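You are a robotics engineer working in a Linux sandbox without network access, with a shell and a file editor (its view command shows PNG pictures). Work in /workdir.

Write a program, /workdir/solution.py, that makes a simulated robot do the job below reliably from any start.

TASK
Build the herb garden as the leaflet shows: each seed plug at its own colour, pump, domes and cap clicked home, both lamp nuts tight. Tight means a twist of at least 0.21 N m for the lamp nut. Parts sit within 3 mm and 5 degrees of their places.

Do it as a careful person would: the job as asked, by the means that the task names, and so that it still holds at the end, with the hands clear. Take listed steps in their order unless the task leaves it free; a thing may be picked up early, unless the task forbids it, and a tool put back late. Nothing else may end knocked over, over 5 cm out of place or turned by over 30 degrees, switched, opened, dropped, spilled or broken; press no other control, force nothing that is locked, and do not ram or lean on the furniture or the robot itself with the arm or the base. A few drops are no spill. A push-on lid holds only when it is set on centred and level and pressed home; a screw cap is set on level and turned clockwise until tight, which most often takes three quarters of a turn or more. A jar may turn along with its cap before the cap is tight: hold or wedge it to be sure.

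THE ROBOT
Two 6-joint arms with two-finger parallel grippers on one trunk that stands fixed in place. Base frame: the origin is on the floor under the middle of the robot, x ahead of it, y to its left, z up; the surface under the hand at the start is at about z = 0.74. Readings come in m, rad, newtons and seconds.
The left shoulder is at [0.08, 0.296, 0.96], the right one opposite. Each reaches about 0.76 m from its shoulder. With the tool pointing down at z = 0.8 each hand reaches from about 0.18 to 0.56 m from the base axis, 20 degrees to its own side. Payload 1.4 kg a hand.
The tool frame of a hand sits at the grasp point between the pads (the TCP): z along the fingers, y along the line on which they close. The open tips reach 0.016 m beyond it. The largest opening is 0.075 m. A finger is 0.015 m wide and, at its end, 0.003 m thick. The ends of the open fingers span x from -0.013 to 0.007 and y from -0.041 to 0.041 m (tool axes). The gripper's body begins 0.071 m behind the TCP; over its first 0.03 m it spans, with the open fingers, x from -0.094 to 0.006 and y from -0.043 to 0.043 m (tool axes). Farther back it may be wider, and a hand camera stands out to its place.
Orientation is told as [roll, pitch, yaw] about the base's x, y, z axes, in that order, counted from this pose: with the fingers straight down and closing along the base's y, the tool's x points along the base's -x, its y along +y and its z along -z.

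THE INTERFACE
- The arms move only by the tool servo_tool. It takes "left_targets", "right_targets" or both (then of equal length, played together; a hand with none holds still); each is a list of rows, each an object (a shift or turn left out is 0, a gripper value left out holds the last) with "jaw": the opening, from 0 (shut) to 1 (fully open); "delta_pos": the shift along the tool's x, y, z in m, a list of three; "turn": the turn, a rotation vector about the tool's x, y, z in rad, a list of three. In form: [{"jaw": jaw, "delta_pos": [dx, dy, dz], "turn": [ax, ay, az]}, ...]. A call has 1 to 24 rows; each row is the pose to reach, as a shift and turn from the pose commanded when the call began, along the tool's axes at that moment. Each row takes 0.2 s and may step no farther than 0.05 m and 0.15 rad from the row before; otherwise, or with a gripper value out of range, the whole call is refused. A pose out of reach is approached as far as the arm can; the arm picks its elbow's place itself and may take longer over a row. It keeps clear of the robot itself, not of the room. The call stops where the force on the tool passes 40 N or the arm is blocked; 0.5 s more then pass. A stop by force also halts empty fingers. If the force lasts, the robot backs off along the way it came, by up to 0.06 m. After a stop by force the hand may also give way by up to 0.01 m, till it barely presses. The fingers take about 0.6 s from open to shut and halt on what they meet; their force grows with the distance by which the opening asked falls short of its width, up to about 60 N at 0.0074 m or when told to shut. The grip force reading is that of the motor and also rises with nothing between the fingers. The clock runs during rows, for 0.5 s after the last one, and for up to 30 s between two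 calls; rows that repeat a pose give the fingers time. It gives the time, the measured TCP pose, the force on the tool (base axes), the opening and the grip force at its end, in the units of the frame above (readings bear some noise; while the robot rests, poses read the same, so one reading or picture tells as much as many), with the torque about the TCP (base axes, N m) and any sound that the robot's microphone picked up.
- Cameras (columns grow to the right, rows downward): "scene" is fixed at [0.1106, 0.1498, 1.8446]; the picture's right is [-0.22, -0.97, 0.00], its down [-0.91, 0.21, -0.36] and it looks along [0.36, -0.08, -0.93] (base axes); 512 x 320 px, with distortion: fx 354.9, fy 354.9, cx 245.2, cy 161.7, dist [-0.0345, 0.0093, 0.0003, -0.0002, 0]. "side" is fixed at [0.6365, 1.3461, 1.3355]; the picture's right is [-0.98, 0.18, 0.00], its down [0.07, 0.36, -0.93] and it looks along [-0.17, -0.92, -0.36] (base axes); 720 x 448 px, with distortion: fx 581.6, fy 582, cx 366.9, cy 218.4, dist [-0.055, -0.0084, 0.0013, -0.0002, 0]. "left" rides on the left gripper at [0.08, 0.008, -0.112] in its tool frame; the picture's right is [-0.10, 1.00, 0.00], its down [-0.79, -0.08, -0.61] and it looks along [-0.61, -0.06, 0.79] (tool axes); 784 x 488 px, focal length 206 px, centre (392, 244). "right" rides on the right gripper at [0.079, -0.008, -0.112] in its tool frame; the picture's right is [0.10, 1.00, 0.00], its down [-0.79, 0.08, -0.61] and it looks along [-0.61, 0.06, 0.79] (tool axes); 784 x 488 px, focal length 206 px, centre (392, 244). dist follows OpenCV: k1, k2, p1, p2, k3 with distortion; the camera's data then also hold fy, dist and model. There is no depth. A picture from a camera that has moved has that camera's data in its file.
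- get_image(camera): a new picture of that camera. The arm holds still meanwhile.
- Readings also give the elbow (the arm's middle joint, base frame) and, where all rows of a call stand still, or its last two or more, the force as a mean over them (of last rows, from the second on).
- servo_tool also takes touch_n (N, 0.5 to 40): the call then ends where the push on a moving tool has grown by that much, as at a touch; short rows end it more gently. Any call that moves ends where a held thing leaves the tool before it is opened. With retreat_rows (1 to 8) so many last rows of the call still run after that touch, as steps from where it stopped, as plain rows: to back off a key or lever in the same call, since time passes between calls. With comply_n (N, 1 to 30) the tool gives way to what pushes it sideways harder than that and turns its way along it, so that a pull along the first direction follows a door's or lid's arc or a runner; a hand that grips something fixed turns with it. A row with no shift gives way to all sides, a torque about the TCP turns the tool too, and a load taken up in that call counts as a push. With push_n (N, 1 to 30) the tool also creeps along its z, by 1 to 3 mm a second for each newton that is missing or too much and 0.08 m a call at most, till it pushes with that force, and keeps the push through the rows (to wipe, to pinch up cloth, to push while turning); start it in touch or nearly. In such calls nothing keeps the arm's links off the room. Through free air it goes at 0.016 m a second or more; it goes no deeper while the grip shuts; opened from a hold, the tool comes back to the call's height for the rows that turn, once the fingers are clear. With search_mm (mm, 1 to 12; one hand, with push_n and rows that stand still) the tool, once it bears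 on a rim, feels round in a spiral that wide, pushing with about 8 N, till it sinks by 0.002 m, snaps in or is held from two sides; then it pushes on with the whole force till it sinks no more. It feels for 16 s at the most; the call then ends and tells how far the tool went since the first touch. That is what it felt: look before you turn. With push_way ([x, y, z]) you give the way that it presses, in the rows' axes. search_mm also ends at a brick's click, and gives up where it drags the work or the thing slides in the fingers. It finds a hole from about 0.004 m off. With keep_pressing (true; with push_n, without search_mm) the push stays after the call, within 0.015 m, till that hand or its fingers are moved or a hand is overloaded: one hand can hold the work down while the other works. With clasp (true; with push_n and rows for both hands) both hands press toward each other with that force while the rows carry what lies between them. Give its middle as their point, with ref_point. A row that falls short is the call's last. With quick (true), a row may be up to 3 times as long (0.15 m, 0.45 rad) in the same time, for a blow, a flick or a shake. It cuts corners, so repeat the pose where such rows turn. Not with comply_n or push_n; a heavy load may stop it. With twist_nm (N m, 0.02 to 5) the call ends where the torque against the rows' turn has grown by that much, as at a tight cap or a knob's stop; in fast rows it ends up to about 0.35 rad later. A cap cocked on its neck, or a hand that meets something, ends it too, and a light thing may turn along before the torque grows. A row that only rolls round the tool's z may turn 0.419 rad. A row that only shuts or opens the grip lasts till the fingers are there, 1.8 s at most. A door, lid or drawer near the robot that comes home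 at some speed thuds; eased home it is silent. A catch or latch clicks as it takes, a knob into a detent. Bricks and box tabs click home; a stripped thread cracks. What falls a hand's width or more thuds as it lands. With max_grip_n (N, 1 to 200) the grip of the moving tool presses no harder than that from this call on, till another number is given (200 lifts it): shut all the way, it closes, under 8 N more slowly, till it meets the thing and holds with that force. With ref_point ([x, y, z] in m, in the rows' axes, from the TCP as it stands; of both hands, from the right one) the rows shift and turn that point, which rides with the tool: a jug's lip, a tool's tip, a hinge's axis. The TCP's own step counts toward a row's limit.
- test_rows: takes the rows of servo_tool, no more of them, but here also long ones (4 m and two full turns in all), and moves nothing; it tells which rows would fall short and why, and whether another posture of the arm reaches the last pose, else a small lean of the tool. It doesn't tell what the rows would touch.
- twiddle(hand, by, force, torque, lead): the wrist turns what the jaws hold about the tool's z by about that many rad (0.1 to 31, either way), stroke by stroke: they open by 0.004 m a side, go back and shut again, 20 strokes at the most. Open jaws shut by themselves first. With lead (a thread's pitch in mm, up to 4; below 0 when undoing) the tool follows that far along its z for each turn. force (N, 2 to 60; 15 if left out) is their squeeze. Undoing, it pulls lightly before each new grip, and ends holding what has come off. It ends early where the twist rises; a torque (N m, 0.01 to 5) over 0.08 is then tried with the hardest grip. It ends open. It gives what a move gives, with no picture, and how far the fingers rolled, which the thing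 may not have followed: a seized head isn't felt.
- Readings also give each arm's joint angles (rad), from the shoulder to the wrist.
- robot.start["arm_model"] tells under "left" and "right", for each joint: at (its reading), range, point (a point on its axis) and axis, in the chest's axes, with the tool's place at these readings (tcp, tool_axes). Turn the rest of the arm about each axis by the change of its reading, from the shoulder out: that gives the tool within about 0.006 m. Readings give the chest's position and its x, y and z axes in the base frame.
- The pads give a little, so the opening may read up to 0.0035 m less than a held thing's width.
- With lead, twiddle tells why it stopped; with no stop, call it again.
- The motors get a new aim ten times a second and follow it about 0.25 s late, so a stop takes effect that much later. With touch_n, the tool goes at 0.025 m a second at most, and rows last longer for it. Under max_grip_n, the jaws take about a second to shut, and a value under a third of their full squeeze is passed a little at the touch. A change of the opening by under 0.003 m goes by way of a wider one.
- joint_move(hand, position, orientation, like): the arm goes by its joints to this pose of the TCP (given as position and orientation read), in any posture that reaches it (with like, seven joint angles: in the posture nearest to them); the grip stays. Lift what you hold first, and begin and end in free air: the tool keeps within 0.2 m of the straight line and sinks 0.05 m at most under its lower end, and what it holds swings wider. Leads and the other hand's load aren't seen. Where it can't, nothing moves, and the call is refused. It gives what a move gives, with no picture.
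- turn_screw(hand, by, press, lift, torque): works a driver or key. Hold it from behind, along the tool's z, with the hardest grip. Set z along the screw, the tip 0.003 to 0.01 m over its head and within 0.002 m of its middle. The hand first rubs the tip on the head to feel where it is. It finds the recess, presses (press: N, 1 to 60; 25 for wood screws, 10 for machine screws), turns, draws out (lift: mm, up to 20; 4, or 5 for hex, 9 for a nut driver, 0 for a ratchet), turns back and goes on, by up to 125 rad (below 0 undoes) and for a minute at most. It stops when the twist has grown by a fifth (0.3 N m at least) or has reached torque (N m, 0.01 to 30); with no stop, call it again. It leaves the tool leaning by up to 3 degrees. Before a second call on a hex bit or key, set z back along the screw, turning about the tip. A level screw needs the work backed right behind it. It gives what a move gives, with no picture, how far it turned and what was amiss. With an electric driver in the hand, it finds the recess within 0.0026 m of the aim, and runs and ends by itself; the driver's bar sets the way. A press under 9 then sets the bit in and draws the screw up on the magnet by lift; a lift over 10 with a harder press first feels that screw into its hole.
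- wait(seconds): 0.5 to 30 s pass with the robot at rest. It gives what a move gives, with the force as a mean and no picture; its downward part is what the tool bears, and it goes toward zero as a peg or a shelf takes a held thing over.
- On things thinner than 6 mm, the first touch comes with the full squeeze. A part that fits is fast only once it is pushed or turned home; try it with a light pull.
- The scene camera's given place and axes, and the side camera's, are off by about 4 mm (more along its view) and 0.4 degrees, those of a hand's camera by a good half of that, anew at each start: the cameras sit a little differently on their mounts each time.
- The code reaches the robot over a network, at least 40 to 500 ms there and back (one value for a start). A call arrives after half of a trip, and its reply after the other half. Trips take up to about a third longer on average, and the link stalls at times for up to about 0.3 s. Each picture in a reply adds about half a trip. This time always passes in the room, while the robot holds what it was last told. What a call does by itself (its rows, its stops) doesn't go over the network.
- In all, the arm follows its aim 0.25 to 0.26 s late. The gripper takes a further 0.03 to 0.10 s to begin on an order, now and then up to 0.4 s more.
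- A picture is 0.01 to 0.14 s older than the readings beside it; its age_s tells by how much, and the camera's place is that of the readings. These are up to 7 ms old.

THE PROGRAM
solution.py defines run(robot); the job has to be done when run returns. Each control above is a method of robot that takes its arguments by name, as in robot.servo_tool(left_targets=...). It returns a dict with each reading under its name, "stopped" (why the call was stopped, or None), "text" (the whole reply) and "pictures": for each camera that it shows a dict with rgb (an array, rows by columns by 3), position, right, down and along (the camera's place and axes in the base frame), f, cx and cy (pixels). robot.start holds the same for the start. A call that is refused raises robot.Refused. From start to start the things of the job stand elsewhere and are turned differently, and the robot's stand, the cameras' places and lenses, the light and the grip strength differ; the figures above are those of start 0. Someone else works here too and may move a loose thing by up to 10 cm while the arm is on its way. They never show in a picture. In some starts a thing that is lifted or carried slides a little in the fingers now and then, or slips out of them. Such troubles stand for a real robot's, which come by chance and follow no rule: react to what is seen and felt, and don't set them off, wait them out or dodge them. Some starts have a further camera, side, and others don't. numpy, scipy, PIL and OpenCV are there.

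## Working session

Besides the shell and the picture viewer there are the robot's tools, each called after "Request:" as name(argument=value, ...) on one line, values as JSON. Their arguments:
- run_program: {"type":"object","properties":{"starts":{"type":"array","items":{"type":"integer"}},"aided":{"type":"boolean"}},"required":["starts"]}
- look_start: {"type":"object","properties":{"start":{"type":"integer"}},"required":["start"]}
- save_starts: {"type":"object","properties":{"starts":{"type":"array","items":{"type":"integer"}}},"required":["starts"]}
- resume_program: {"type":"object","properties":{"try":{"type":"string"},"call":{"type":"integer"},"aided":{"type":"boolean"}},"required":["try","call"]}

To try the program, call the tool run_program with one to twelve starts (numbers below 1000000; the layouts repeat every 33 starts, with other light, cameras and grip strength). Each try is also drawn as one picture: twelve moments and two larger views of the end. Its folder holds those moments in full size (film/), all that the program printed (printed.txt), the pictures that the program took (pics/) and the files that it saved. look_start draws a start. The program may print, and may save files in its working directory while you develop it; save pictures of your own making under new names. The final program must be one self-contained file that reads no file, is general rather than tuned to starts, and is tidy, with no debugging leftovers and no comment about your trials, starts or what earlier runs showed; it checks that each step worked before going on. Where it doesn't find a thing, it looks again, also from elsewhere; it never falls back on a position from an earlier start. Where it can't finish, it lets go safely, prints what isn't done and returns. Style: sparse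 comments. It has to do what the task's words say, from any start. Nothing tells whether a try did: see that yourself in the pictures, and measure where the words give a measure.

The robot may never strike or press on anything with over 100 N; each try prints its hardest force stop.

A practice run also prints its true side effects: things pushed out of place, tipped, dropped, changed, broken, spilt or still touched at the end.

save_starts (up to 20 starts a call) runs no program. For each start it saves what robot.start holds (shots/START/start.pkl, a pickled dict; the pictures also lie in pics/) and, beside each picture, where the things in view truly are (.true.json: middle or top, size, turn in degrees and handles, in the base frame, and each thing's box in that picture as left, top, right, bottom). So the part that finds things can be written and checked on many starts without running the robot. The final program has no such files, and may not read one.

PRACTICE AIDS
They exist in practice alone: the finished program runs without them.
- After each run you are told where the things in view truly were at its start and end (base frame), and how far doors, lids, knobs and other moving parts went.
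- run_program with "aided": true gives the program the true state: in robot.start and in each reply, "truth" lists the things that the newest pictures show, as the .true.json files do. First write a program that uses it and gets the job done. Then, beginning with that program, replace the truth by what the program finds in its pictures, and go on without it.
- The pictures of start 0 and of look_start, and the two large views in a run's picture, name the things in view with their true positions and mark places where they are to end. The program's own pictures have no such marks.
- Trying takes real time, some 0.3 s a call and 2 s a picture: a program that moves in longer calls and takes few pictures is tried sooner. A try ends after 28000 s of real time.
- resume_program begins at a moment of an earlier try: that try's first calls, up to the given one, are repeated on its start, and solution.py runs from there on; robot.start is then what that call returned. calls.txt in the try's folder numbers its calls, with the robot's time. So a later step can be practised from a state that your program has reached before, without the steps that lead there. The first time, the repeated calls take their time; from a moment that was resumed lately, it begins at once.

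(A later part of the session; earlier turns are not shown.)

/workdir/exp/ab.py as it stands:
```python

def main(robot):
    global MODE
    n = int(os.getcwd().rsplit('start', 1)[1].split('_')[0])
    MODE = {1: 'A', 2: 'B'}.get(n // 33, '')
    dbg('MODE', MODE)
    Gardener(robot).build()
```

Request:
run_program(starts=[37,41,43,35,70,68,71,72])

```text
start 37: the program ran to its end; ended at 1264 s after 717 calls; force stops 0; side effects: none; picture: runs/022_start37/film.png
truly, at the start (base frame, m): garden tank middle [0.55, -0.076, 0.775], turned -97.0 degrees; pod deck middle [0.453, 0.197, 0.751], turned -177.0 degrees; pod basket middle [0.297, 0.434, 0.764], turned 41.0 degrees; basil seed plug middle [0.402, -0.341, 0.776], turned -89.0 degrees; pod basket middle [0.432, 0.299, 0.764], turned 73.0 degrees; thyme seed plug middle [0.462, -0.34, 0.776], turned -89.0 degrees; pod basket middle [0.435, 0.41, 0.764], turned 28.0 degrees; dill seed plug middle [0.671, -0.337, 0.77], turned 117.0 degrees; pod basket middle [0.751, 0.292, 0.764], turned -14.0 degrees; chive seed plug middle [0.342, -0.342, 0.776], turned -89.0 degrees; lamp bar middle [0.305, -0.095, 0.748], turned -90.0 degrees; lamp post middle [0.491, -0.514, 0.835], turned -84.0 degrees; lamp post middle [0.575, -0.504, 0.835], turned -84.0 degrees; water pump middle [0.403, 0.016, 0.758], turned -96.0 degrees; pod dome middle [0.339, -0.557, 0.758], turned 165.0 degrees; pod dome middle [0.409, -0.408, 0.758], turned -90.0 degrees
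truly, at the end (base frame, m): garden tank middle [0.44, -0.05, 0.775], turned -87.0 degrees; pod deck middle [0.453, 0.197, 0.751], turned -177.0 degrees; pod basket middle [0.297, 0.434, 0.764], turned 41.0 degrees; basil seed plug middle [0.402, -0.341, 0.776], turned -89.0 degrees; pod basket middle [0.432, 0.299, 0.764], turned 73.0 degrees; thyme seed plug middle [0.462, -0.34, 0.776], turned -89.0 degrees; pod basket middle [0.435, 0.41, 0.764], turned 28.0 degrees; dill seed plug middle [0.671, -0.337, 0.77], turned 117.0 degrees; pod basket middle [0.751, 0.292, 0.764], turned -14.0 degrees; chive seed plug middle [0.342, -0.342, 0.776], turned -89.0 degrees; lamp bar middle [0.441, -0.05, 0.938], turned -87.0 degrees; lamp post middle [0.432, 0.116, 0.867], turned -87.0 degrees; lamp post middle [0.448, -0.217, 0.868], turned -87.0 degrees; water pump middle [0.357, 0.032, 0.76], turned 180.0 degrees; pod dome middle [0.339, -0.557, 0.758], turned 165.0 degrees; pod dome middle [0.409, -0.408, 0.758], turned -90.0 degrees
ution.py", line 1660, in confirm
    raise Mishap(f'the {thing.kind} is not where it should be')
<run_path>.Mishap: the nut is not where it should be

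start 41: the program ran to its end; ended at 79 s after 44 calls; force stops 0; side effects: none; picture: runs/022_start41/film.png
truly, at the start (base frame, m): garden tank middle [0.534, 0.012, 0.775], turned -100.0 degrees; pod deck middle [0.381, 0.295, 0.751], turned -2.0 degrees; pod basket middle [0.278, 0.5, 0.764], turned -110.0 degrees; basil seed plug middle [0.375, -0.138, 0.77], turned 160.0 degrees; pod basket middle [0.471, 0.407, 0.764], turned 71.0 degrees; thyme seed plug middle [0.437, -0.224, 0.776], turned -90.0 degrees; pod basket middle [0.406, 0.428, 0.764], turned -82.0 degrees; dill seed plug middle [0.547, -0.247, 0.776], turned -60.0 degrees; pod basket middle [0.388, 0.498, 0.764], turned 50.0 degrees; chive seed plug middle [0.259, -0.281, 0.751], turned 0.0 degrees; lamp bar middle [0.241, 0.01, 0.748], turned -91.0 degrees; lamp post middle [0.352, -0.425, 0.835], turned -67.0 degrees; lamp post middle [0.43, -0.392, 0.835], turned -67.0 degrees; water pump middle [0.325, 0.158, 0.758], turned 43.0 degrees; pod dome middle [0.263, -0.331, 0.758], turned -112.0 degrees; pod dome middle [0.333, -0.306, 0.758], turned -100.0 degrees
truly, at the end (base frame, m): garden tank middle [0.534, 0.012, 0.775], turned -100.0 degrees; pod deck middle [0.381, 0.295, 0.751], turned -2.0 degrees; pod basket middle [0.278, 0.5, 0.764], turned -110.0 degrees; basil seed plug middle [0.375, -0.138, 0.77], turned 160.0 degrees; pod basket middle [0.471, 0.407, 0.764], turned 71.0 degrees; thyme seed plug middle [0.437, -0.224, 0.776], turned -90.0 degrees; pod basket middle [0.406, 0.428, 0.764], turned -82.0 degrees; dill seed plug middle [0.547, -0.247, 0.776], turned -60.0 degrees; pod basket middle [0.388, 0.498, 0.764], turned 50.0 degrees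; chive seed plug middle [0.259, -0.281, 0.751], turned 0.0 degrees; lamp bar middle [0.241, 0.01, 0.748], turned -91.0 degrees; lamp post middle [0.352, -0.425, 0.835], turned -67.0 degrees; lamp post middle [0.43, -0.392, 0.835], turned -67.0 degrees; water pump middle [0.325, 0.158, 0.758], turned 43.0 degrees; pod dome middle [0.263, -0.331, 0.758], turned -112.0 degrees; pod dome middle [0.333, -0.306, 0.758], turned -100.0 degrees
^^^^^^^^^^^
  File "solution.py", line 1580, in spots
    bar = world.all('bar')[0]
          ~~~~~~~~~~~~~~~~^^^
IndexError: list index out of range

start 43: the program ran to its end; ended at 1190 s after 825 calls; force stops 0; side effects: none; picture: runs/022_start43/film.png
truly, at the start (base frame, m): garden tank middle [0.547, 0.045, 0.775], turned -86.0 degrees; pod deck middle [0.52, 0.337, 0.751], turned -8.0 degrees; pod basket middle [0.577, 0.533, 0.764], turned -51.0 degrees; basil seed plug middle [0.478, -0.178, 0.77], turned 129.0 degrees; pod basket middle [0.38, 0.51, 0.764], turned -70.0 degrees; thyme seed plug middle [0.545, -0.231, 0.776], turned -88.0 degrees; pod basket middle [0.498, 0.464, 0.764], turned 171.0 degrees; dill seed plug middle [0.674, -0.088, 0.77], turned 9.0 degrees; pod basket middle [0.734, 0.425, 0.764], turned -160.0 degrees; chive seed plug middle [0.379, -0.24, 0.776], turned 63.0 degrees; lamp bar middle [0.358, 0.02, 0.748], turned 90.0 degrees; lamp post middle [0.431, -0.413, 0.835], turned -97.0 degrees; lamp post middle [0.514, -0.424, 0.835], turned -97.0 degrees; water pump middle [0.429, 0.163, 0.758], turned -67.0 degrees; pod dome middle [0.405, -0.331, 0.758], turned -105.0 degrees; pod dome middle [0.489, -0.34, 0.758], turned 84.0 degrees
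truly, at the end (base frame, m): garden tank middle [0.485, 0.004, 0.775], turned -90.0 degrees; pod deck middle [0.52, 0.337, 0.751], turned -8.0 degrees; pod basket middle [0.577, 0.533, 0.764], turned -51.0 degrees; basil seed plug middle [0.334, -0.467, 0.77], turned 79.0 degrees; pod basket middle [0.38, 0.51, 0.764], turned -70.0 degrees; thyme seed plug middle [0.545, -0.231, 0.776], turned -88.0 degrees; pod basket middle [0.498, 0.464, 0.764], turned 171.0 degrees; dill seed plug middle [0.674, -0.088, 0.77], turned 9.0 degrees; pod basket middle [0.734, 0.425, 0.764], turned -160.0 degrees; chive seed plug middle [0.379, -0.24, 0.776], turned 63.0 degrees; lamp bar middle [0.358, 0.02, 0.748], turned 90.0 degrees; lamp post middle [0.568, 0.568, 0.748], turned 2.0 degrees; lamp post middle [0.513, -0.424, 0.835], turned -97.0 degrees; water pump middle [0.419, 0.25, 0.758], turned 0.0 degrees; pod dome middle [0.405, -0.331, 0.758], turned -105.0 degrees; pod dome middle [0.489, -0.34, 0.758], turned 84.0 degrees
.py", line 1698, in grasp
    raise Mishap(f'the fingers did not close on the {thing.kind}')
<run_path>.Mishap: the fingers did not close on the post

start 35: the program ran to its end; ended at 1806 s after 1029 calls; force stops 0; side effects: herbs chive on the floor; picture: runs/022_start35/film.png
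truly, at the start (base frame, m): garden tank middle [0.51, -0.02, 0.775], turned -90.0 degrees; pod deck middle [0.5, 0.261, 0.751], turned 6.0 degrees; pod basket middle [0.321, 0.374, 0.764], turned 76.0 degrees; basil seed plug middle [0.42, -0.275, 0.776], turned -90.0 degrees; pod basket middle [0.77, 0.352, 0.764], turned 36.0 degrees; thyme seed plug middle [0.464, -0.23, 0.77], turned 1.0 degrees; pod basket middle [0.64, 0.123, 0.764], turned -5.0 degrees; dill seed plug middle [0.658, -0.249, 0.77], turned 82.0 degrees; pod basket middle [0.431, 0.443, 0.764], turned -135.0 degrees; chive seed plug middle [0.365, -0.187, 0.77], turned 3.0 degrees; lamp bar middle [0.294, 0.002, 0.748], turned -89.0 degrees; lamp post middle [0.55, -0.481, 0.835], turned -84.0 degrees; lamp post middle [0.633, -0.471, 0.835], turned -84.0 degrees; water pump middle [0.388, 0.081, 0.758], turned -62.0 degrees; pod dome middle [0.356, -0.43, 0.758], turned 86.0 degrees; pod dome middle [0.396, -0.349, 0.758], turned -71.0 degrees
truly, at the end (base frame, m): garden tank middle [0.421, -0.001, 0.775], turned -91.0 degrees; pod deck middle [0.5, 0.261, 0.751], turned 6.0 degrees; pod basket middle [0.321, 0.374, 0.764], turned 76.0 degrees; basil seed plug middle [0.42, -0.275, 0.776], turned -90.0 degrees; pod basket middle [0.77, 0.352, 0.764], turned 36.0 degrees; thyme seed plug middle [0.464, -0.23, 0.77], turned 1.0 degrees; pod basket middle [0.64, 0.123, 0.764], turned -5.0 degrees; dill seed plug middle [0.658, -0.249, 0.77], turned 82.0 degrees; pod basket middle [0.431, 0.443, 0.764], turned -135.0 degrees; chive seed plug middle [-0.009, -0.253, 0.012], turned -33.0 degrees; lamp bar middle [0.294, 0.002, 0.748], turned -89.0 degrees; lamp post middle [0.315, -0.137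, 0.764], turned -163.0 degrees; lamp post middle [0.633, -0.471, 0.835], turned -83.0 degrees; water pump middle [0.291, 0.113, 0.774], turned 0.0 degrees; pod dome middle [0.356, -0.43, 0.758], turned 86.0 degrees; pod dome middle [0.396, -0.349, 0.758], turned -71.0 degrees
tion.py", line 1660, in confirm
    raise Mishap(f'the {thing.kind} is not where it should be')
<run_path>.Mishap: the post is not where it should be

start 70: the program ran to its end; ended at 457 s after 278 calls; force stops 0; side effects: none; picture: runs/022_start70/film.png
truly, at the start (base frame, m): garden tank middle [0.55, -0.076, 0.775], turned -97.0 degrees; pod deck middle [0.453, 0.197, 0.751], turned -177.0 degrees; pod basket middle [0.297, 0.434, 0.764], turned 41.0 degrees; basil seed plug middle [0.402, -0.341, 0.776], turned -89.0 degrees; pod basket middle [0.432, 0.299, 0.764], turned 73.0 degrees; thyme seed plug middle [0.462, -0.34, 0.776], turned -89.0 degrees; pod basket middle [0.435, 0.41, 0.764], turned 28.0 degrees; dill seed plug middle [0.671, -0.337, 0.77], turned 117.0 degrees; pod basket middle [0.751, 0.292, 0.764], turned -14.0 degrees; chive seed plug middle [0.342, -0.342, 0.776], turned -89.0 degrees; lamp bar middle [0.305, -0.095, 0.748], turned -90.0 degrees; lamp post middle [0.491, -0.514, 0.835], turned -84.0 degrees; lamp post middle [0.575, -0.504, 0.835], turned -84.0 degrees; water pump middle [0.403, 0.016, 0.758], turned -96.0 degrees; pod dome middle [0.339, -0.557, 0.758], turned 165.0 degrees; pod dome middle [0.409, -0.408, 0.758], turned -90.0 degrees
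truly, at the end (base frame, m): garden tank middle [0.444, -0.049, 0.775], turned -87.0 degrees; pod deck middle [0.443, -0.048, 0.813], turned -87.0 degrees; pod basket middle [0.297, 0.434, 0.764], turned 41.0 degrees; basil seed plug middle [0.401, -0.341, 0.776], turned -89.0 degrees; pod basket middle [0.439, 0.009, 0.795], turned 30.0 degrees; thyme seed plug middle [0.44, 0.008, 0.805], turned -95.0 degrees; pod basket middle [0.435, 0.41, 0.764], turned 28.0 degrees; dill seed plug middle [0.671, -0.337, 0.77], turned 117.0 degrees; pod basket middle [0.448, -0.166, 0.795], turned -60.0 degrees; chive seed plug middle [0.448, -0.166, 0.805], turned -66.0 degrees; lamp bar middle [0.305, -0.095, 0.748], turned -90.0 degrees; lamp post middle [0.491, -0.514, 0.835], turned -84.0 degrees; lamp post middle [0.575, -0.504, 0.835], turned -84.0 degrees; water pump middle [0.303, 0.017, 0.774], turned -150.0 degrees; pod dome middle [0.339, -0.557, 0.758], turned 165.0 degrees; pod dome middle [0.439, 0.009, 0.829], turned -75.0 degrees

start 68: the program ran to its end; ended at 709 s after 369 calls; force stops 0; side effects: none; picture: runs/022_start68/film.png
truly, at the start (base frame, m): garden tank middle [0.51, -0.02, 0.775], turned -90.0 degrees; pod deck middle [0.5, 0.261, 0.751], turned 6.0 degrees; pod basket middle [0.321, 0.374, 0.764], turned 76.0 degrees; basil seed plug middle [0.42, -0.275, 0.776], turned -90.0 degrees; pod basket middle [0.77, 0.352, 0.764], turned 36.0 degrees; thyme seed plug middle [0.464, -0.23, 0.77], turned 1.0 degrees; pod basket middle [0.64, 0.123, 0.764], turned -5.0 degrees; dill seed plug middle [0.658, -0.249, 0.77], turned 82.0 degrees; pod basket middle [0.431, 0.443, 0.764], turned -135.0 degrees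; chive seed plug middle [0.365, -0.187, 0.77], turned 3.0 degrees; lamp bar middle [0.294, 0.002, 0.748], turned -89.0 degrees; lamp post middle [0.55, -0.481, 0.835], turned -84.0 degrees; lamp post middle [0.633, -0.471, 0.835], turned -84.0 degrees; water pump middle [0.388, 0.081, 0.758], turned -62.0 degrees; pod dome middle [0.356, -0.43, 0.758], turned 86.0 degrees; pod dome middle [0.396, -0.349, 0.758], turned -71.0 degrees
truly, at the end (base frame, m): garden tank middle [0.424, 0.0, 0.775], turned -91.0 degrees; pod deck middle [0.424, 0.001, 0.813], turned -91.0 degrees; pod basket middle [0.321, 0.374, 0.764], turned 76.0 degrees; basil seed plug middle [0.42, -0.275, 0.776], turned -90.0 degrees; pod basket middle [0.77, 0.352, 0.764], turned 36.0 degrees; thyme seed plug middle [0.464, -0.23, 0.77], turned 1.0 degrees; pod basket middle [0.424, 0.059, 0.795], turned -6.0 degrees; dill seed plug middle [0.658, -0.249, 0.77], turned 82.0 degrees; pod basket middle [0.431, 0.443, 0.764], turned -135.0 degrees; chive seed plug middle [0.444, -0.474, 0.77], turned -17.0 degrees; lamp bar middle [0.294, 0.002, 0.748], turned -89.0 degrees; lamp post middle [0.55, -0.481, 0.835], turned -84.0 degrees; lamp post middle [0.633, -0.471, 0.835], turned -84.0 degrees; water pump middle [0.29, 0.113, 0.774], turned -120.0 degrees; pod dome middle [0.356, -0.43, 0.758], turned 86.0 degrees; pod dome middle [0.396, -0.349, 0.758], turned -71.0 degrees
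on.py", line 1660, in confirm
    raise Mishap(f'the {thing.kind} is not where it should be')
<run_path>.Mishap: the basket is not where it should be

start 71: the program ran to its end; ended at 889 s after 470 calls; force stops 2, the hardest at 40 N; side effects: none; picture: runs/022_start71/film.png
truly, at the start (base frame, m): garden tank middle [0.534, -0.011, 0.775], turned 98.0 degrees; pod deck middle [0.431, 0.26, 0.751], turned -5.0 degrees; pod basket middle [0.292, 0.38, 0.764], turned -65.0 degrees; basil seed plug middle [0.42, -0.275, 0.776], turned -90.0 degrees; pod basket middle [0.392, 0.436, 0.764], turned -78.0 degrees; thyme seed plug middle [0.546, -0.233, 0.77], turned -112.0 degrees; pod basket middle [0.32, 0.483, 0.764], turned -137.0 degrees; dill seed plug middle [0.704, -0.296, 0.77], turned 82.0 degrees; pod basket middle [0.615, 0.455, 0.764], turned -48.0 degrees; chive seed plug middle [0.36, -0.275, 0.776], turned -90.0 degrees; lamp bar middle [0.295, -0.022, 0.748], turned -93.0 degrees; lamp post middle [0.397, -0.472, 0.835], turned -107.0 degrees; lamp post middle [0.478, -0.496, 0.835], turned -107.0 degrees; water pump middle [0.377, 0.149, 0.758], turned -106.0 degrees; pod dome middle [0.322, -0.352, 0.758], turned -97.0 degrees; pod dome middle [0.389, -0.35, 0.758], turned -160.0 degrees
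truly, at the end (base frame, m): garden tank middle [0.422, 0.009, 0.775], turned 87.0 degrees; pod deck middle [0.423, 0.01, 0.813], turned 87.0 degrees; pod basket middle [0.42, -0.048, 0.795], turned -125.0 degrees; basil seed plug middle [0.419, -0.275, 0.776], turned -90.0 degrees; pod basket middle [0.43, 0.128, 0.795], turned -120.0 degrees; thyme seed plug middle [0.42, -0.049, 0.805], turned -69.0 degrees; pod basket middle [0.32, 0.483, 0.764], turned -137.0 degrees; dill seed plug middle [0.704, -0.296, 0.77], turned 82.0 degrees; pod basket middle [0.615, 0.455, 0.764], turned -48.0 degrees; chive seed plug middle [0.43, 0.129, 0.805], turned -20.0 degrees; lamp bar middle [0.298, -0.023, 0.748], turned -93.0 degrees; lamp post middle [0.397, -0.472, 0.835], turned -107.0 degrees; lamp post middle [0.478, -0.496, 0.835], turned -107.0 degrees; water pump middle [0.474, 0.377, 0.758], turned -90.0 degrees; pod dome middle [0.43, 0.129, 0.83], turned 8.0 degrees; pod dome middle [0.42, -0.048, 0.829], turned -118.0 degrees

start 72: the program ran to its end; ended at 514 s after 357 calls; force stops 1, the hardest at 40 N; side effects: none; picture: runs/022_start72/film.png
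truly, at the start (base frame, m): garden tank middle [0.553, -0.022, 0.775], turned -89.0 degrees; pod deck middle [0.468, 0.262, 0.751], turned 2.0 degrees; pod basket middle [0.359, 0.44, 0.764], turned 8.0 degrees; basil seed plug middle [0.426, -0.168, 0.77], turned 76.0 degrees; pod basket middle [0.308, 0.361, 0.764], turned 81.0 degrees; thyme seed plug middle [0.644, -0.24, 0.77], turned -35.0 degrees; pod basket middle [0.45, 0.459, 0.764], turned -138.0 degrees; dill seed plug middle [0.589, -0.253, 0.776], turned 117.0 degrees; pod basket middle [0.528, 0.439, 0.764], turned 142.0 degrees; chive seed plug middle [0.354, -0.342, 0.77], turned 162.0 degrees; lamp bar middle [0.291, 0.0, 0.748], turned -87.0 degrees; lamp post middle [0.509, -0.492, 0.835], turned -61.0 degrees; lamp post middle [0.582, -0.451, 0.835], turned -61.0 degrees; water pump middle [0.452, 0.055, 0.758], turned 91.0 degrees; pod dome middle [0.302, -0.403, 0.758], turned 34.0 degrees; pod dome middle [0.426, -0.352, 0.758], turned -101.0 degrees
truly, at the end (base frame, m): garden tank middle [0.424, -0.001, 0.775], turned -90.0 degrees; pod deck middle [0.424, 0.0, 0.813], turned -90.0 degrees; pod basket middle [0.424, -0.118, 0.795], turned -51.0 degrees; basil seed plug middle [0.289, -0.005, 0.786], turned 106.0 degrees; pod basket middle [0.425, 0.058, 0.795], turned 30.0 degrees; thyme seed plug middle [0.425, 0.058, 0.805], turned 3.0 degrees; pod basket middle [0.45, 0.459, 0.764], turned -138.0 degrees; dill seed plug middle [0.589, -0.253, 0.776], turned 117.0 degrees; pod basket middle [0.528, 0.439, 0.764], turned 142.0 degrees; chive seed plug middle [0.423, -0.118, 0.805], turned -161.0 degrees; lamp bar middle [0.291, 0.0, 0.748], turned -87.0 degrees; lamp post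 middle [0.509, -0.492, 0.835], turned -61.0 degrees; lamp post middle [0.582, -0.451, 0.835], turned -61.0 degrees; water pump middle [0.284, 0.083, 0.774], turned 31.0 degrees; pod dome middle [0.302, -0.403, 0.758], turned 34.0 degrees; pod dome middle [0.424, -0.118, 0.829], turned -61.0 degrees
```

```bash
cd /workdir
cat lg.sh; for r in runs/022*; do echo == $r; grep -E "MISHAP|SAVED|NOT SEATED|cpu|TOUR" $r/dbg.txt | cut -c1-90 | awk '{printf "%s; ", $0}' | sed 's/is not where it should be/NW/g; s/SAVED //g' | cut -c1-1100; echo; done
```

```text
#!/bin/bash
# lg.sh RUN FROM_CALL TO_CALL [l]: dbg lines (looks only shown in brief unless l)
awk -v a=$2 -v b=$3 '{n=substr($1,2)+0} /^\[/ && n>=a && n<=b' runs/$1/dbg.txt | { [ "$4" = l ] && cat || sed -E '/look/{s/ [a-z]{3,4} [0-9.]+\/[0-9]+\/[0-9]+//g}'; } | sed -E 's/ [0-9]+s\]/]/; s/ +/ /g; s/\[ /[/g; s/(\.[0-9][0-9])[0-9]+/\1/g' | cut -c1-170
== runs/022_start35
[23 35s] survey; [97 196s] cleared; [108 216s] tank; [371 665s] MISHAP in hand a part does not go into its place; [644 1127s] MISHAP in hand a part does not go into its place; [948 1640s] MISHAP in hand a part cannot be lined up with its place; [949 1642s] MISHAP post 1 a part cannot be lined up with its place; [969 1684s] MISHAP post 1 the fingers did not close on the post; [973 1692s] MISHAP post 1 the post NW; [997 1734s] TOUR missing ['chive']; [1000 1747s] MISHAP post 1 the post NW; [1024 1789s] TOUR missing ['chive']; [1027 1802s] MISHAP post 1 the post NW; [1029 1806s] cpu 53.235282197; 

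== runs/022_start37
[23 28s] survey; [86 152s] cleared; [98 170s] tank; [173 290s] post 1; [233 383s] post 2; [277 440s] lamp bar; [299 472s] TOUR missing []; [327 520s] overstudleft; [447 772s] nut 1; [469 803s] TOUR missing []; [483 825s] overstudright; [577 1028s] MISHAP in hand a move was stopped; [578 1029s] MISHAP nut 2 a move was stopped; [603 1062s] TOUR missing ['nut']; [624 1093s] TOUR missing []; [628 1109s] MISHAP nut 2 the nut NW; [653 1147s] TOUR missing []; [657 1159s] MISHAP nut 2 the nut NW; [682 1198s] TOUR missing []; [686 1210s] MISHAP nut 2 the nut NW; [711 1249s] TOUR missing []; [715 1261s] MISHAP nut 2 the nut NW; [717 1264s] cpu 70.263699639; 

== runs/022_start41
[44 78s] survey; [44 78s] cpu 23.208114099; 

== runs/022_start43
[23 26s] survey; [96 170s] cleared; [108 187s] tank; [280 440s] MISHAP in hand a part cannot be lined up with its place; [513 765s] MISHAP in hand a part does not go into its place; [706 1021s] MISHAP in hand a part does not go into its place; [707 1022s] MISHAP post 1 a part does not go into its place; [742 1071s] TOUR missing []; [752 1088s] MISHAP post 1 the fingers did not close on the post; [776 1119s] TOUR missing []; [782 1130s] MISHAP post 1 the fingers did not close on the post; [806 1162s] TOUR missing []; [814 1176s] MISHAP post 1 the fingers did not close on the post; [823 1188s] MISHAP post 1 the fingers did not close on the post; [825 1190s] cpu 45.141642819; 

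== runs/022_start68
[23 37s] survey; [39 94s] MISHAP tank the pump NW; [63 138s] TOUR missing []; [114 244s] cleared; [126 267s] tank; [154 321s] deck; [176 363s] TOUR missing []; [192 395s] thyme basket; [203 416s] MISHAP chive basket the basket NW; [228 460s] TOUR missing []; [240 485s] MISHAP chive basket the basket NW; [265 529s] TOUR missing []; [277 554s] MISHAP chive basket the basket NW; [302 584s] TOUR missing []; [322 621s] MISHAP in hand the basket cannot be brought there in this grip; [323 623s] MISHAP chive basket the basket cannot be brought there in this grip; [348 666s] TOUR missing []; [366 703s] MISHAP chive basket the basket NW; [369 708s] cpu 38.923604265; 

== runs/022_start70
[23 28s] survey; [83 149s] cleared; [95 167s] tank; [124 212s] deck; [143 243s] NOT SEATED; [143 243s] thyme basket; [160 272s] chive basket; [184 313s] NOT SEATED; [184 313s] thyme plug; [203 341s] NOT SEATED; [203 341s] chive plug; [237 391s] thyme dome; [259 424s] chive dome; [278 456s] cap; [278 456s] cpu 34.137731277; 

== runs/022_start71
[23 36s] survey; [79 168s] cleared; [92 193s] tank; [114 236s] deck; [130 268s] thyme basket; [146 300s] chive basket; [166 339s] thyme plug; [186 376s] chive plug; [211 421s] thyme dome; [281 551s] NOT SEATED; [281 551s] chive dome; [332 649s] MISHAP in hand a part cannot be lined up with its place; [369 712s] MISHAP in hand a part cannot be lined up with its place; [406 777s] MISHAP in hand a part cannot be lined up with its place; [407 778s] MISHAP cap a part cannot be lined up with its place; [470 888s] NOT SEATED; [470 888s] cap; [470 888s] cpu 37.837940438; 

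== runs/022_start72
[23 25s] survey; [89 143s] cleared; [101 160s] tank; [104 167s] MISHAP deck the deck NW; [128 197s] TOUR missing []; [135 209s] MISHAP deck the deck NW; [160 240s] TOUR missing []; [210 301s] deck; [225 323s] thyme basket; [242 349s] chive basket; [264 385s] thyme plug; [288 419s] chive plug; [311 450s] thyme dome; [336 483s] NOT SEATED; [336 483s] chive dome; [357 514s] cap; [357 514s] cpu 39.888638504; 
```

```bash
cd /workdir && ./lg.sh 022_start37 98 277 | grep -v "approach" | awk '{printf "%s;", $0}' | sed 's/ line up/ LU/g; s/height/h/g' | cut -c1-9000
```

```text
[98] look r TANK 0.86/246/4;[98] tank [0.78 6.21 -0.01 0.03 -0.04 -0.12];[98] SAVED tank;[98] pick post right lean 50 cost 3.9 [0.47 -0.51 0.74];[101] look r POST 0.88/150/3;[103] gripped post [-0.80];[105] look r POST 0.92/164/0;[105] in hand [0.77 0.02 -0.71 0.02 0.09 0.04];[108] look r TANK 0.93/183/2 POST 0.94/165/0;[110] look r TANK 0.91/197/1 POST 0.92/162/0;[110] LU seen [1.17 -1.05 ] turn 0.05 tilt [0.02 0.44] h 7.3;[111] LU [-1.01 -4.26] turn -0.08 tilt [0.63 0.81] h 8.8;[112] LU [-1.56 -1.50] turn 0.16 tilt [0.65 0.45] h 8.7;[113] LU [1.41 -1.46] turn -0.07 tilt [0.22 0.29] h 7.4;[114] LU [-0.32 1.68] turn -0.00 tilt [0.48 -0.29] h 7.9;[115] LU [-0.63 -0.99] turn 0.02 tilt [0.41 0.35] h 8.4;[116] LU [-1.32 -2.33 ] turn 0.06 tilt [0.55 0.61] h 8.8;[117] LU [0.98 1.64] turn -0.04 tilt [0.13 -0.13] h 8.3;[118] LU [0.73 -0.29] turn -0.17 tilt [0.31 0.08] h 8.9;[119] LU [-0.96 0.57] turn 0.25 tilt [0.66 0.02] h 9.2;[120] LU [0.48 -1.24] turn -0.06 tilt [0.37 0.31] h 9.1;[121] LU [1.16 -0.69] turn -0.29 tilt [0.5 -0.05] h 9.2;[122] LU [-1.56 0.90] turn 0.42 tilt [0.66 0.11] h 9.2;[123] LU [0.09 -0.21] turn -0.19 tilt [0.37 0.10] h 9.1;[124] look r TANK 0.92/199/0 POST 0.93/161/1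;[124] LU seen [0.54 0.79] turn -0.36 tilt [0.42 -0.11 ] h 9.1;[125] LU [0.85 -0.70] turn 0.02 tilt [0.40 0.33] h 9.0;[126] LU [-0.26 0.96] turn -0.17 tilt [0.60 -0.10] h 9.3;[127] LU [1.01 -0.97] turn -0.18 tilt [0.63 0.13 ] h 9.4;[128] LU [-1.22 0.8 ] turn 0.21 tilt [0.63 0.20] h 9.4;[129] LU [0.46 -1.55] turn -0.13 tilt [0.54 0.37 ] h 9.3;[130] LU [-0.84 0.20] turn 0.19 tilt [0.85 0.14 ] h 9.9;[131] look r TANK 0.92/198/1 POST 0.93/163/0;[131] LU seen [-0.88 0.24] turn 0.15 tilt [0.76 0.17] h 10.2;[132] sunk 2.3;[133] sunk 2.3;[135] look r TANK 0.91/200/2 POST 0.92/163/0;[135] LU seen [-0.97 -0.05] turn 0.15 tilt [0.13 -0.36] h 4.0;[136] LU [1.58 2.34] turn 0.06 tilt [-0.37 -0.85] h 2.3;[137] LU [1.21 1.60] turn 0.09 tilt [-0.29 -0.71] h 2.5;[138] LU [-0.66 -2.06] turn 0.06 tilt [0.12 -0.09] h 3.9;[139] LU [-1.08 -1.91] turn -0.11 tilt [0.25 -0.13] h 5.0;[140] LU [-0.62 -1.99] turn 0.09 tilt [0.16 -0.01] h 4.6;[141] LU [-1.19 -1.54] turn -0.17 tilt [0.26 -0.21] h 5.0;[142] LU [0.11 0.67 ] turn -0.13 tilt [-0.03 -0.63] h 2.9;[143] LU [0.32 0.22] turn 0.05 tilt [-0.07 -0.46] h 2.7;[144] look r TANK 0.91/200/1 POST 0.91/164/0;[144] LU seen [0.45 0.58] turn 0.02 tilt [-0.25 -0.50] h 2.8;[145] LU [0.79 0.77] turn 0.04 tilt [-0.30 -0.54 ] h 2.9;[146] LU [-0.13 -1.09] turn 0.03 tilt [-0.04 -0.24] h 3.6;[147] LU [-0.41 -0.93] turn -0.12 tilt [-0.03 -0.32] h 3.7;[148] LU [1.95 -0.58] turn -0.19 tilt [-0.24 -0.53] h 3.0;[149] LU [-3.19 -2.04] turn 0.24 tilt [0.43 0.07] h 5.0;[150] LU [-1.20 -2.83] turn -0.10 tilt [0.08 0.06] h 4.2;[151] LU [1.27 0.08] turn -0.17 tilt [-0.40 -0.48] h 2.8;[152] LU [0.69 -0.77 ] turn -0.03 tilt [-0.02 -0.42] h 3.6;[153] LU [-1.50 0.93] turn 0.37 tilt [0.18 -0.44] h 4.1;[154] LU [-0.36 -1.1 ] turn 0.07 tilt [-0.06 -0.18] h 3.6;[155] LU [1.87 2.12]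 turn -0.04 tilt [-0.54 -0.79] h 2.2;[156] LU [2.16 -0.74] turn -0.15 tilt [-0.33 -0.44 ] h 3.0;[157] LU [0.91 1.22 ] turn 0.11 tilt [-0.06 -0.70] h 3.5;[158] LU [0.85 0.65] turn 0.09 tilt [-0.01 -0.62] h 4.1;[159] LU [-0.32 2.02] turn 0.18 tilt [-0.06 -0.69] h 3.7;[160] LU [0.45 -1.77] turn -0.35 tilt [0.02 -0.38] h 4.0;[161] LU [-0.50 -0.66] turn 0.12 tilt [0.26 -0.39] h 4.8;[162] look r TANK 0.91/197/1 POST 0.93/161/0;[162] LU seen [-1.20 0.42 ] turn 0.24 tilt [0.28 -0.45] h 4.9;[163] LU [-0.12 -0.94] turn -0.12 tilt [0.06 -0.34] h 4.5;[164] look r TANK 0.91/199/0 POST 0.91/165/0;[164] LU seen [0.07 -0.52] turn -0.16 tilt [-0.11 -0.44] h 4.3;[165] sunk 1.2;[166] sunk 1.1;[168] look r TANK 0.91/196/2 POST 0.92/161/0;[168] LU seen [0.09 -0.44] turn -0.13 tilt [-0.43 -0.74] h 1.1;[169] sunk 4.8;[170] pressed 6 [2.62 2.13 -0.38 -0.22 0.22 -0.36] ;[170] down [-2.57 1.74 -1.83];[173] look r TANK 0.90/209/2 POST 0.93/150/2;[173] in seat [-0.25 -2.63 0.36] [0.11 0.34];[173] SAVED post 1;[173] pick post right lean 30 cost 3.0 [0.56 -0.50 0.74];[173] tight route -0.00 50;[176] look r POST 0.89/135/2;[183] gripped post [-0.50];[185] look r POST 0.92/153/2;[185] in hand [2.32 0.03 -3.01 -0.17 -1.30 0.27];[187] look r TANK 0.87/219/4 POST 0.90/153/0;[189] look r TANK 0.87/227/2 POST 0.91/153/0;[189] LU seen [1.25 0.25] turn -0.16 tilt [0.51 -0.07] h 9.5;[190] LU [0.56 -0.59] turn 0.07 tilt [0.58 0.05] h 9.7;[191] LU [0.40 0.40] turn -0.02 tilt [0.59 -0.07 ] h 9.7;[192] LU [0.64 -0.46] turn -0.20 tilt [0.59 -0.15] h 9.6;[193] LU [0.34 0.54] turn 0.27 tilt [0.58 0.05] h 9.6;[194] LU [0.96 -1.50] turn -0.24 tilt [0.55 0.11] h 9.7;[195] LU [0.37 1.41] turn 0.09 tilt [0.58 -0.17] h 9.7;[196] LU [2.38 0.41] turn -0.05 tilt [0.24 0.04] h 9.1;[197] LU [-0.28 -1.52] turn -0.24 tilt [0.76 0.10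] h 10.0;[198] LU [-2.69 0.12] turn 0.08 tilt [1.13 0.04] h 10.7;[199] LU [1.91 -1.36] turn -0.28 tilt [0.43 -0.09] h 9.5;[200] LU [-0.39 2.32] turn 0.16 tilt [0.78 -0.57] h 10.0;[201] LU [-1.70 -0.47] turn -0.06 tilt [1.02 -0.12] h 10.5;[202] LU [0.75 0.32] turn -0.05 tilt [0.58 -0.25] h 9.7;[203] LU [-1.26 -0.15] turn -0.04 tilt [0.93 -0.17] h 10.3;[204] LU [3.02 0.50] turn -0.07 tilt [0.18 -0.20] h 9.0;[205] LU [-1.54 -0.43 ] turn -0.06 tilt [0.99 -0.14] h 10.4;[206] LU [-2.45 -0.65] turn -0.06 tilt [1.15 -0.10] h 10.7;[207] LU [-0.25 -0.32] turn -0.09 tilt [0.76 -0.16] h 10.0;[208] look r TANK 0.87/224/1 POST 0.89/153/0;[208] LU seen [-0.29 0.07] turn -0.02 tilt [0.73 -0.18] h 9.9;[209] sunk 0.7;[210] sunk 0.4;[212] look r TANK 0.86/226/1 POST 0.92/153/0;[212] LU seen [-0.71 -0.10] turn -0.05 tilt [0.32 -0.28] h 6.6;[213] LU [-0.91 0.29] turn 0.01 tilt [0.35 -0.26] h 6.7;[214] LU [1.52 0.27] turn -0.11 tilt [-0.02 -0.36] h 6.1;[215] LU [-1.74 -0.52] turn -0.13 tilt [0.57 -0.24 ] h 7.4;[216] LU [1.50 -0.22] turn 0.27 tilt [0.01 -0.10] h 6.4;[217] LU [0.46 0.00] turn 0.07 tilt [0.18 -0.18] h 6.7;[218] look r TANK 0.86/226/1 POST 0.92/153/0;[218] LU seen [0.41 -0.13] turn -0.01 tilt [0.22 -0.20] h 6.4;[219] sunk 1.1;[220] sunk 1.6;[222] look r TANK 0.86/223/0 POST 0.91/153/1;[222] LU seen [-1.85 -0.54] turn -0.04 tilt [1.68 -0.10] h 8.7;[223] LU [1.51 0.3 ] turn -0.04 tilt [1.15 -0.20] h 8.0;[224] LU [2.43 0.45] turn -0.06 tilt [0.99 -0.22] h 7.7;[225] LU [1.74 0.01] turn -0.09 tilt [1.12 -0.17] h 8.0;[226] LU [-0.83 0.58 ] turn 0.01 tilt [1.56 -0.30] h 8.8;[227] LU [-0.24 -0.37] turn -0.16 tilt [1.51 -0.32] h 8.7;[228] look r TANK 0.86/227/1 POST 0.93/149/0;[228] LU seen [0.27 0.54] turn 0.04 tilt [1.52 -0.36] h 8.6;[229] sunk 5.8;[230] pressed 6 [1.64 -1.02 0.99 0.27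 -0.14 -0.00] ;[230] down [-0.52 -1.67 -1.65];[233] look r TANK 0.87/235/5 POST 0.90/123/1;[233] in seat [-0.06 -0.60 0.12] [0.04 -0.14];[233] SAVED post 2;[233] end holds [10, 10];[233] tilt 0.0;[233] tight route -0.00 25;[236] look l BAR 0.96/126/2;[237] look r BAR 0.99/212/2;[243] gripped bar [0.0, -0.39];[245] look l POST 0.83/107/0 BAR 0.94/134/0;[246] look r POST 0.86/100/3 BAR 0.95/149/1;[246] excess [31.90 33.10];[248] look l POST 0.90/76/1 BAR 0.90/123/0;[249] look r POST 0.87/51/1 BAR 0.97/142/0;[249] excess [0.14 0.56];[252] look l POST 0.91/74/2 BAR 0.92/133/0;[253] look r POST 0.94/40/1 BAR 0.95/139/0;[253] excess [1.33 1.67 ];[253] LU seen [-0.90 1.52] turn 0.00 tilt [0.41 -0.31 ] h 8.1;[253] LU seen [0.07 1.56] turn 0.00 tilt [0.41 -0.31 ] h 4.9;[254] excess [0.22 1.69];[254] LU [-0.71 0.95] turn 0.00 tilt [0.32 -0.37] h 6.8;[254] LU [0.09 1.01] turn 0.00 tilt [0.32 -0.37] h 5.3;[255] excess [0.65 1.89];[255] LU [-0.95 1.25] turn 0.00 tilt [0.31 -0.39] h 7.1;[255] LU [-0.02 1.31] turn 0.00 tilt [0.31 -0.39] h 5.3;[256] excess [1.66 1.88];[256] LU [-0.47 1.78] turn 0.00 tilt [0.29 -0.32] h 7.1;[256] LU [0.30 1.83] turn 0.00 tilt [0.29 -0.32] h 5.4;[257] excess [1.66 1.83];[257] LU [0.09 1.78] turn 0.00 tilt [0.30 -0.42] h 6.7;[257] LU [-0.09 1.79] turn 0.00 tilt [0.30 -0.42] h 5.5;[258] excess [1.32 1.84];[258] LU [-0.88 1.58] turn 0.00 tilt [0.30 -0.43] h 7.4;[258] LU [-0.11 1.62] turn 0.00 tilt [0.30 -0.43] h 5.5;[259] excess [2.24 1.26];[259] LU [0.02 1.79] turn 0.00 tilt [0.35 -0.42] h 6.5;[259] LU [0.00 1.80] turn 0.00 tilt [0.35 -0.42] h 5.0;[260] excess [1.54 1.52 ];[260] LU [-0.42 1.54] turn 0.00 tilt [0.29 -0.42] h 7.1;[260] LU [-0.01 1.57] turn 0.00 tilt [0.29 -0.42] h 5.0;[261] excess [0.08 1.45];[261] LU [-0.74 0.76] turn 0.00 tilt [0.29 -0.43]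 h 6.9;[261] LU [0.00 0.81] turn 0.00 tilt [0.29 -0.43] h 5.0;[262] look l POST 0.91/74/1 BAR 0.92/133/0;[263] look r POST 0.95/52/1 BAR 0.95/139/0;[263] excess [1.30 1.69];[263] LU seen [-0.56 1.48] turn 0.00 tilt [0.18 -0.47] h 6.3;[263] LU seen [-0.15 1.52] turn 0.00 tilt [0.18 -0.47] h 4.7;[264] excess [3.06 3.03];[264] LU [-0.06 3.03] turn 0.00 tilt [0.00 -0.62] h 5.3;[264] LU [-0.91 3.02] turn 0.00 tilt [0.00 -0.62] h 4.9;[265] excess [2.62 2.66];[265] LU [-1.09 2.58] turn 0.00 tilt [0.14 -0.61] h 5.1;[265] LU [-0.97 2.62] turn 0.00 tilt [0.14 -0.61] h 4.8;[266] excess [1.45 3.15];[
```

View /workdir/runs/022_start37/film.png

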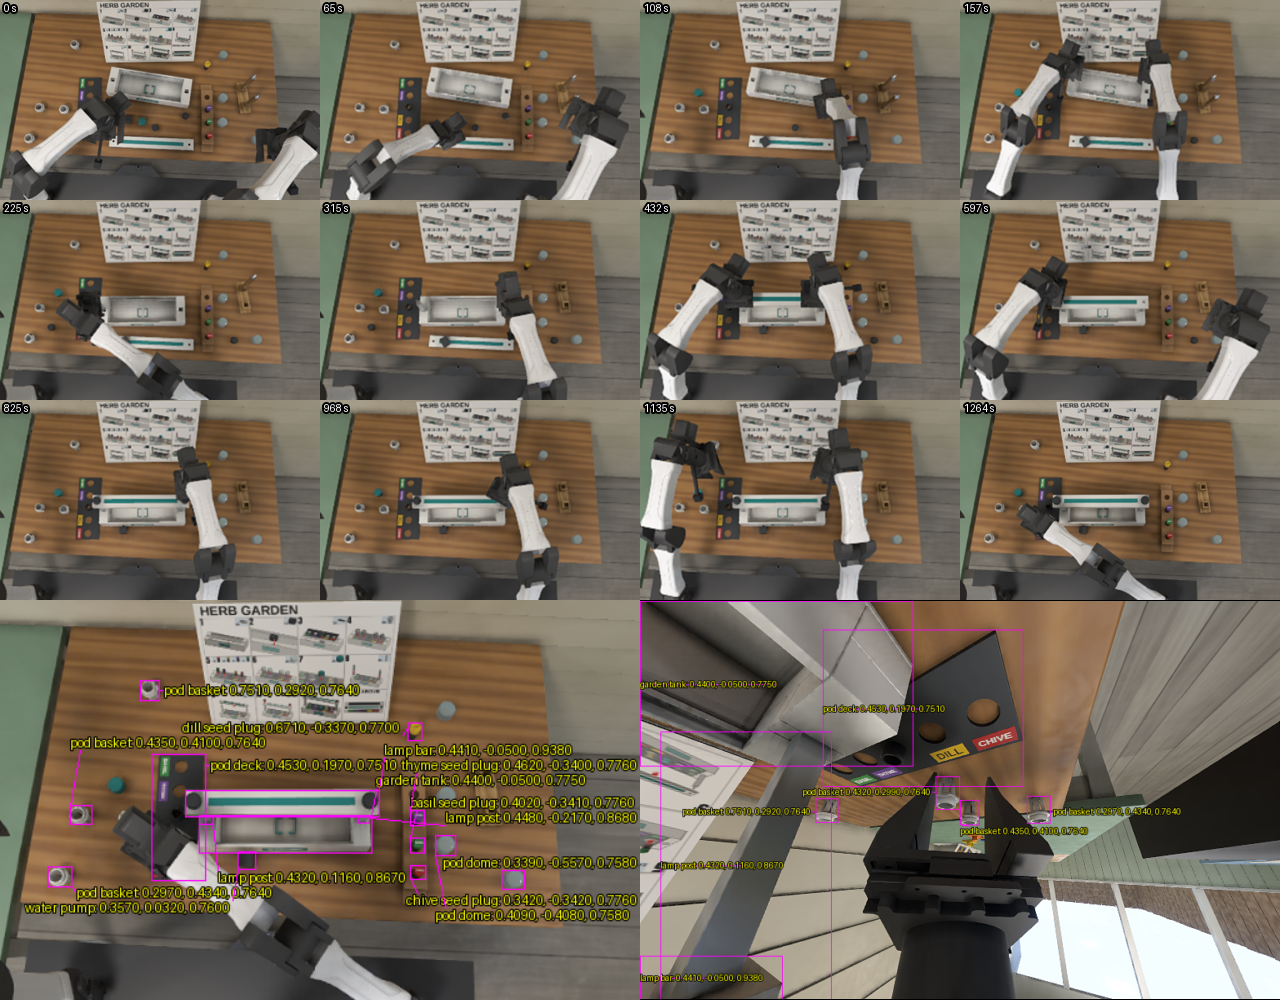

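```bash
cd /workdir && ./lg.sh 022_start37 266 330 | grep -vE "approach|excess" | awk '{printf "%s;", $0}' | sed 's/ line up/ LU/g; s/height/h/g; s/turn 0.00//g' | cut -c1-3000; echo; ./lg.sh 022_start37 328 447 | grep -E "turned|stroke|on stud|>>" | sed -E 's/\.[0-9]+//g' | awk '{printf "%s;", $0}' | sed 's/turned/t/g; s/stroke/\nstroke/g' | cut -c1-330
```

```text
[266] LU [-0.03 2.31]  tilt [0.32 -0.51] h 4.8;[266] LU [-0.72 2.31]  tilt [0.32 -0.51] h 4.5;[267] LU [-0.05 1.23]  tilt [0.43 -0.48] h 5.6;[267] LU [-0.25 1.24]  tilt [0.43 -0.48] h 4.5;[268] look l POST 0.91/73/2 BAR 0.92/132/0;[269] look r POST 0.95/54/1 BAR 0.95/139/0;[269] LU seen [-0.57 1.10]  tilt [0.20 -0.49] h 5.1;[269] LU seen [-0.32 1.14]  tilt [0.20 -0.49] h 4.0;[270] sunk 6.0;[272] look l POST 0.86/52/10 BAR 0.92/128/0;[273] look r POST 0.89/60/0 BAR 0.96/133/0;[276] look l BAR 0.94/178/3;[277] look r BAR 0.93/172/1;[277] bar [0.4 0.89 0.19 -0.30 0.31 0.17];[277] SAVED lamp bar;[299] sought pump 0.01 0.01 [1.11 0.98 -0.00 -0.00 0.00 0.12];[299] sought pump 0.01 0.02 [-0.47 0.98 0. -0.00 -0.00 8.82];[299] sought pump 0.03 0.03 [-1.2 -1.14 0.01 -0.01 -0. 4.58];[299] gone pump;[299] found pump [0.35 0.03 0.76 ] 0.38 89;[299] TOUR missing [];[299] pick nut left lean 10 cost 2.1 [0.33 0.35 0.74 ];[302] look l NUT 0.88/55/1;[304] gripped nut [-2.10];[306] look l NUT 0.94/40/0;[306] in hand [-0.42 -0.01 -0.14 -0.17 0.51 0.06];[308] look l POST 0.88/24/2 NUT 0.92/39/0;[311] look l POST 0.90/26/0 NUT 0.91/41/0;[311] LU seen [-0.12 -0.69] turn -0.00 tilt [0.18 0.04] h 7.3;[312] LU [1.48 0.32]  tilt [-0.04 0.14] h 4.8;[313] LU [-3.42 0.19]  tilt [1.14 -0.20] h 5.1;[314] LU [0.81 -1.34]  tilt [0.28 0.37] h 5.2;[315] LU [-1.58 1.34]  tilt [0.45 -0.36] h 5.2;[316] LU [2.09 -2.90]  tilt [0.40 0.90] h 5.3;[317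] LU [0.23 -0.45]  tilt [0.33 0.18] h 5.1;[318] look l POST 0.92/26/0 NUT 0.96/39/0;[318] LU seen [0.37 -0.99] turn -0.00 tilt [0.14 0.35 ] h 5.2;[319] LU [0.93 0.02] turn -0.00 tilt [-0.10 0.20] h 5.3;[320] look l POST 0.90/26/0 NUT 0.94/40/0;[320] LU seen [1.02 -0.17 ] turn -0.00 tilt [-0.22 0.28] h 5.2;[321] LU [0.59 -2.77] turn -0.00 tilt [0.14 0.71] h 5.2;[322] LU [2.20 -1.19] turn -0.00 tilt [-0.44 0.56] h 4.8;[323] LU [-0.61 0.85] turn -0.00 tilt [-0.17 -0.21] h 7.0;[324] look l POST 0.92/25/0 NUT 0.91/41/0;[324] LU seen [-0.93 0.94] turn -0.00 tilt [-0.08 -0.30] h 7.1;[325] LU [3.50 -1.66]  tilt [-0.35 0.82] h 7.3;[326] LU [-0.01 -0.98] turn -0.00 tilt [0.08 0.21] h 7.3;[327] look l POST 0.90/25/0 NUT 0.91/41/0;[327] LU seen [-0.05 -0.79] turn -0.00 tilt [0.10 0.12] h 7.3;[327] SAVED overstudleft;[328] sunk 3.09;[329] look l POST 0.88/25/0 NUT 0.94/40/0;[329] on stud [0.70 -1.03 6.47];[330] turned 0 [-11.02 -19.06 17.86 15.73 -11.42 -14.18] [0.65 -1.11 6.47];

[329] on stud [0 -1 6];[330] t 0 [-11 -19 17 15 -11 -14] [0 -1 6];[331] t 8 [-2 -18 16 13 -14 -21] [-0 -1 6];[332] t 16 [8 -19 19 10 11 -21] [-0 -1 6];[337] 
stroke 0 19 10 32 [-3 1 5];[338] t 0 [-9 26 -21 1 -14 -21] [-2 0 5];[339] t 8 [-10 -20 18 -3 -10 -22] [-0 -0 5];[340] t 16 [-6 -25 24 26 -14 -25] [-0 -1 5];[341] t 24 [-8 -17 11 30 -11 -16] [-2 -0 4];[346] 
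stroke 1 29 10 30 [-4 2 5];[347] t 0 [-9 -15 13 11 -9 -31] [2 0 3 ];[348] t 8 [-13 -20 15 12 -1 -23] [1 -2 4];[349] t 16 [-6 -15 7 8 -4 -23] [-2 -2 4];[350] t 24 [-3 -22 17 23 -3 -21] [-4 -1 3];[354] 
stroke 2 29 10 32 [-4 1 5];[355] t 0 [-10 -20 17 -6 -19 -22] [-2 0 5];[356] t 8 [-11 -15 7 4 -20 -21] [-2 0 4];[357] t 16 [-6 -20 15 14 -19 -22] [-1 -0 4];[358] t 24 [1 -16 13 26 -15 -31] [-3 -1 4];[362] 
stroke 3 29 14 29 [-4 1 5];[363] t 0 [-8 -22 21 -14 -19 -23 ] [-2 0 4];[364] t 8 [-11 -16 12 -2 -14 -16] [-0 0 4];[365] t 16 [-4 -20 17 23 -6 -21] [-1 -0 4];[366] t 24 [5 11 -10 23 -11 -26] [-3 0 5];[370] 
stroke 4 29 19 32 [-4 3 3];[371] t 0 [-11 -15 13 -7 -12 -14] [-2 3 3];[372] t 8 [-0 -18 15 -5 -20 -21] [-1 3 2];[373] t 16 [10 -18 15 29 -23 -14] [0 2 3 ];[374] t 24 [8 19 -13 37 -19 -10] [0 2 2];[378] 
stroke 5 29 19 26 [-0 3 2];[379] t 0 [-9 -24 24 -9 -7 -20] [2 1 1];[380] t 8 [7 -14 8 2 -3 -15] [1 -0 1];[381] t 16 [15 -20 18 24 -2 -27] [-0 -1 1];[382] t 24 [14 23 -16 24 -3 -17] [-2 -0 2];[386] 
stroke 6 29 19 33 [0 3 1];[387] t 0 [-2 -25 19 -9 4 -19] [1 -1 -1];[388] t 8 [12 -23 15 -13 3 -19] [-0 -1 -1];[389] t 16 [12 22 -21 12 -5 -19] [-4 1 -0];[390] t 24 [9 21 -15 9 -12 -17] [-2 3 0];[394] 
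stroke 7 29 19 32 [1 4 0];[395] t 0 [4 -27 22 -2 5 -24] [3 -1 -1];[396] t 8 [10 -30 14 -17 -7 -15] [-0 3 -5];[397] t 16 [11 21 -15 9 -15 -19] [-2 5 -0];[398] t 24 [12 17 -12 9 -12 -18] [-1 4 -1];[402] 
stroke 8 29 19 33 [0 4 1];[403] t 0 [8 -18 10 12 14 -20] [4 -2 0];[404] t 8 [8 -21 1 -12 -5 -15 ] [-1 3 -3];[405] t 16 [11 17 -14 12 -12 -18] [-1 3 -0];[406] t 24 [13 22 -14 10 -14 -17] [-1 3 1];[410] 
stroke 9 29 19 32 [0 3 2];[411] t 0 [8 -28 12 -9 -4 -16] [0 2 -2];[412] t 8 [9 -25 7 -8 -7 -12] [-0 1 -2];[413] t 16 [11 17 -8 4 -11 -18] [-3 2 2];[414] t 24 [11 15 -8 8 -11 -20] [-2 1 1];[419] 
stroke 10 29 19 32 [0 3 3];[420] t 0 [7 -31 20 -16 5 -13] [1 3 -1];[421] t 8 [14 -23 11 -16 -10 -23] [-2 0 -0];[422] t 16 [9 19 -14 13 -12 -16] [-2 3 2];[423] t 24 [10 21 -17 12 -9 -16] [-3 2 1];[427] 
stroke 11 29 19 32 [1 5 1];[428] t 0 [10 -31 22 -18 -4 -15 ] [1 4 -1];[429] t 8 [9 -15 7 -12 -11 -18] [2 4 -3];[430] t 16 [10 24 -20 12 -15 -19] [-2 6 0 ];[431] t 24 [0 27 -26 16 -10 -19 ] [-3 4 0];[435] 
stroke 12 29 19 30 [-0 0 3];[436] t 0 [9 -28 8 -5 -12 -18] [-0 -0 -3];[437] t 8 [7 20 -17 -9 -6 -15 ] [-1 -0 1];[438] t 16 [2 19 -12 14 -10 -16] [-2 -0 2];[439] t 24 [-10 17 -5 5 -11 -15] [-2 1 3];[444] 
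stroke 13 29 19 33 [-2 0 2];
```

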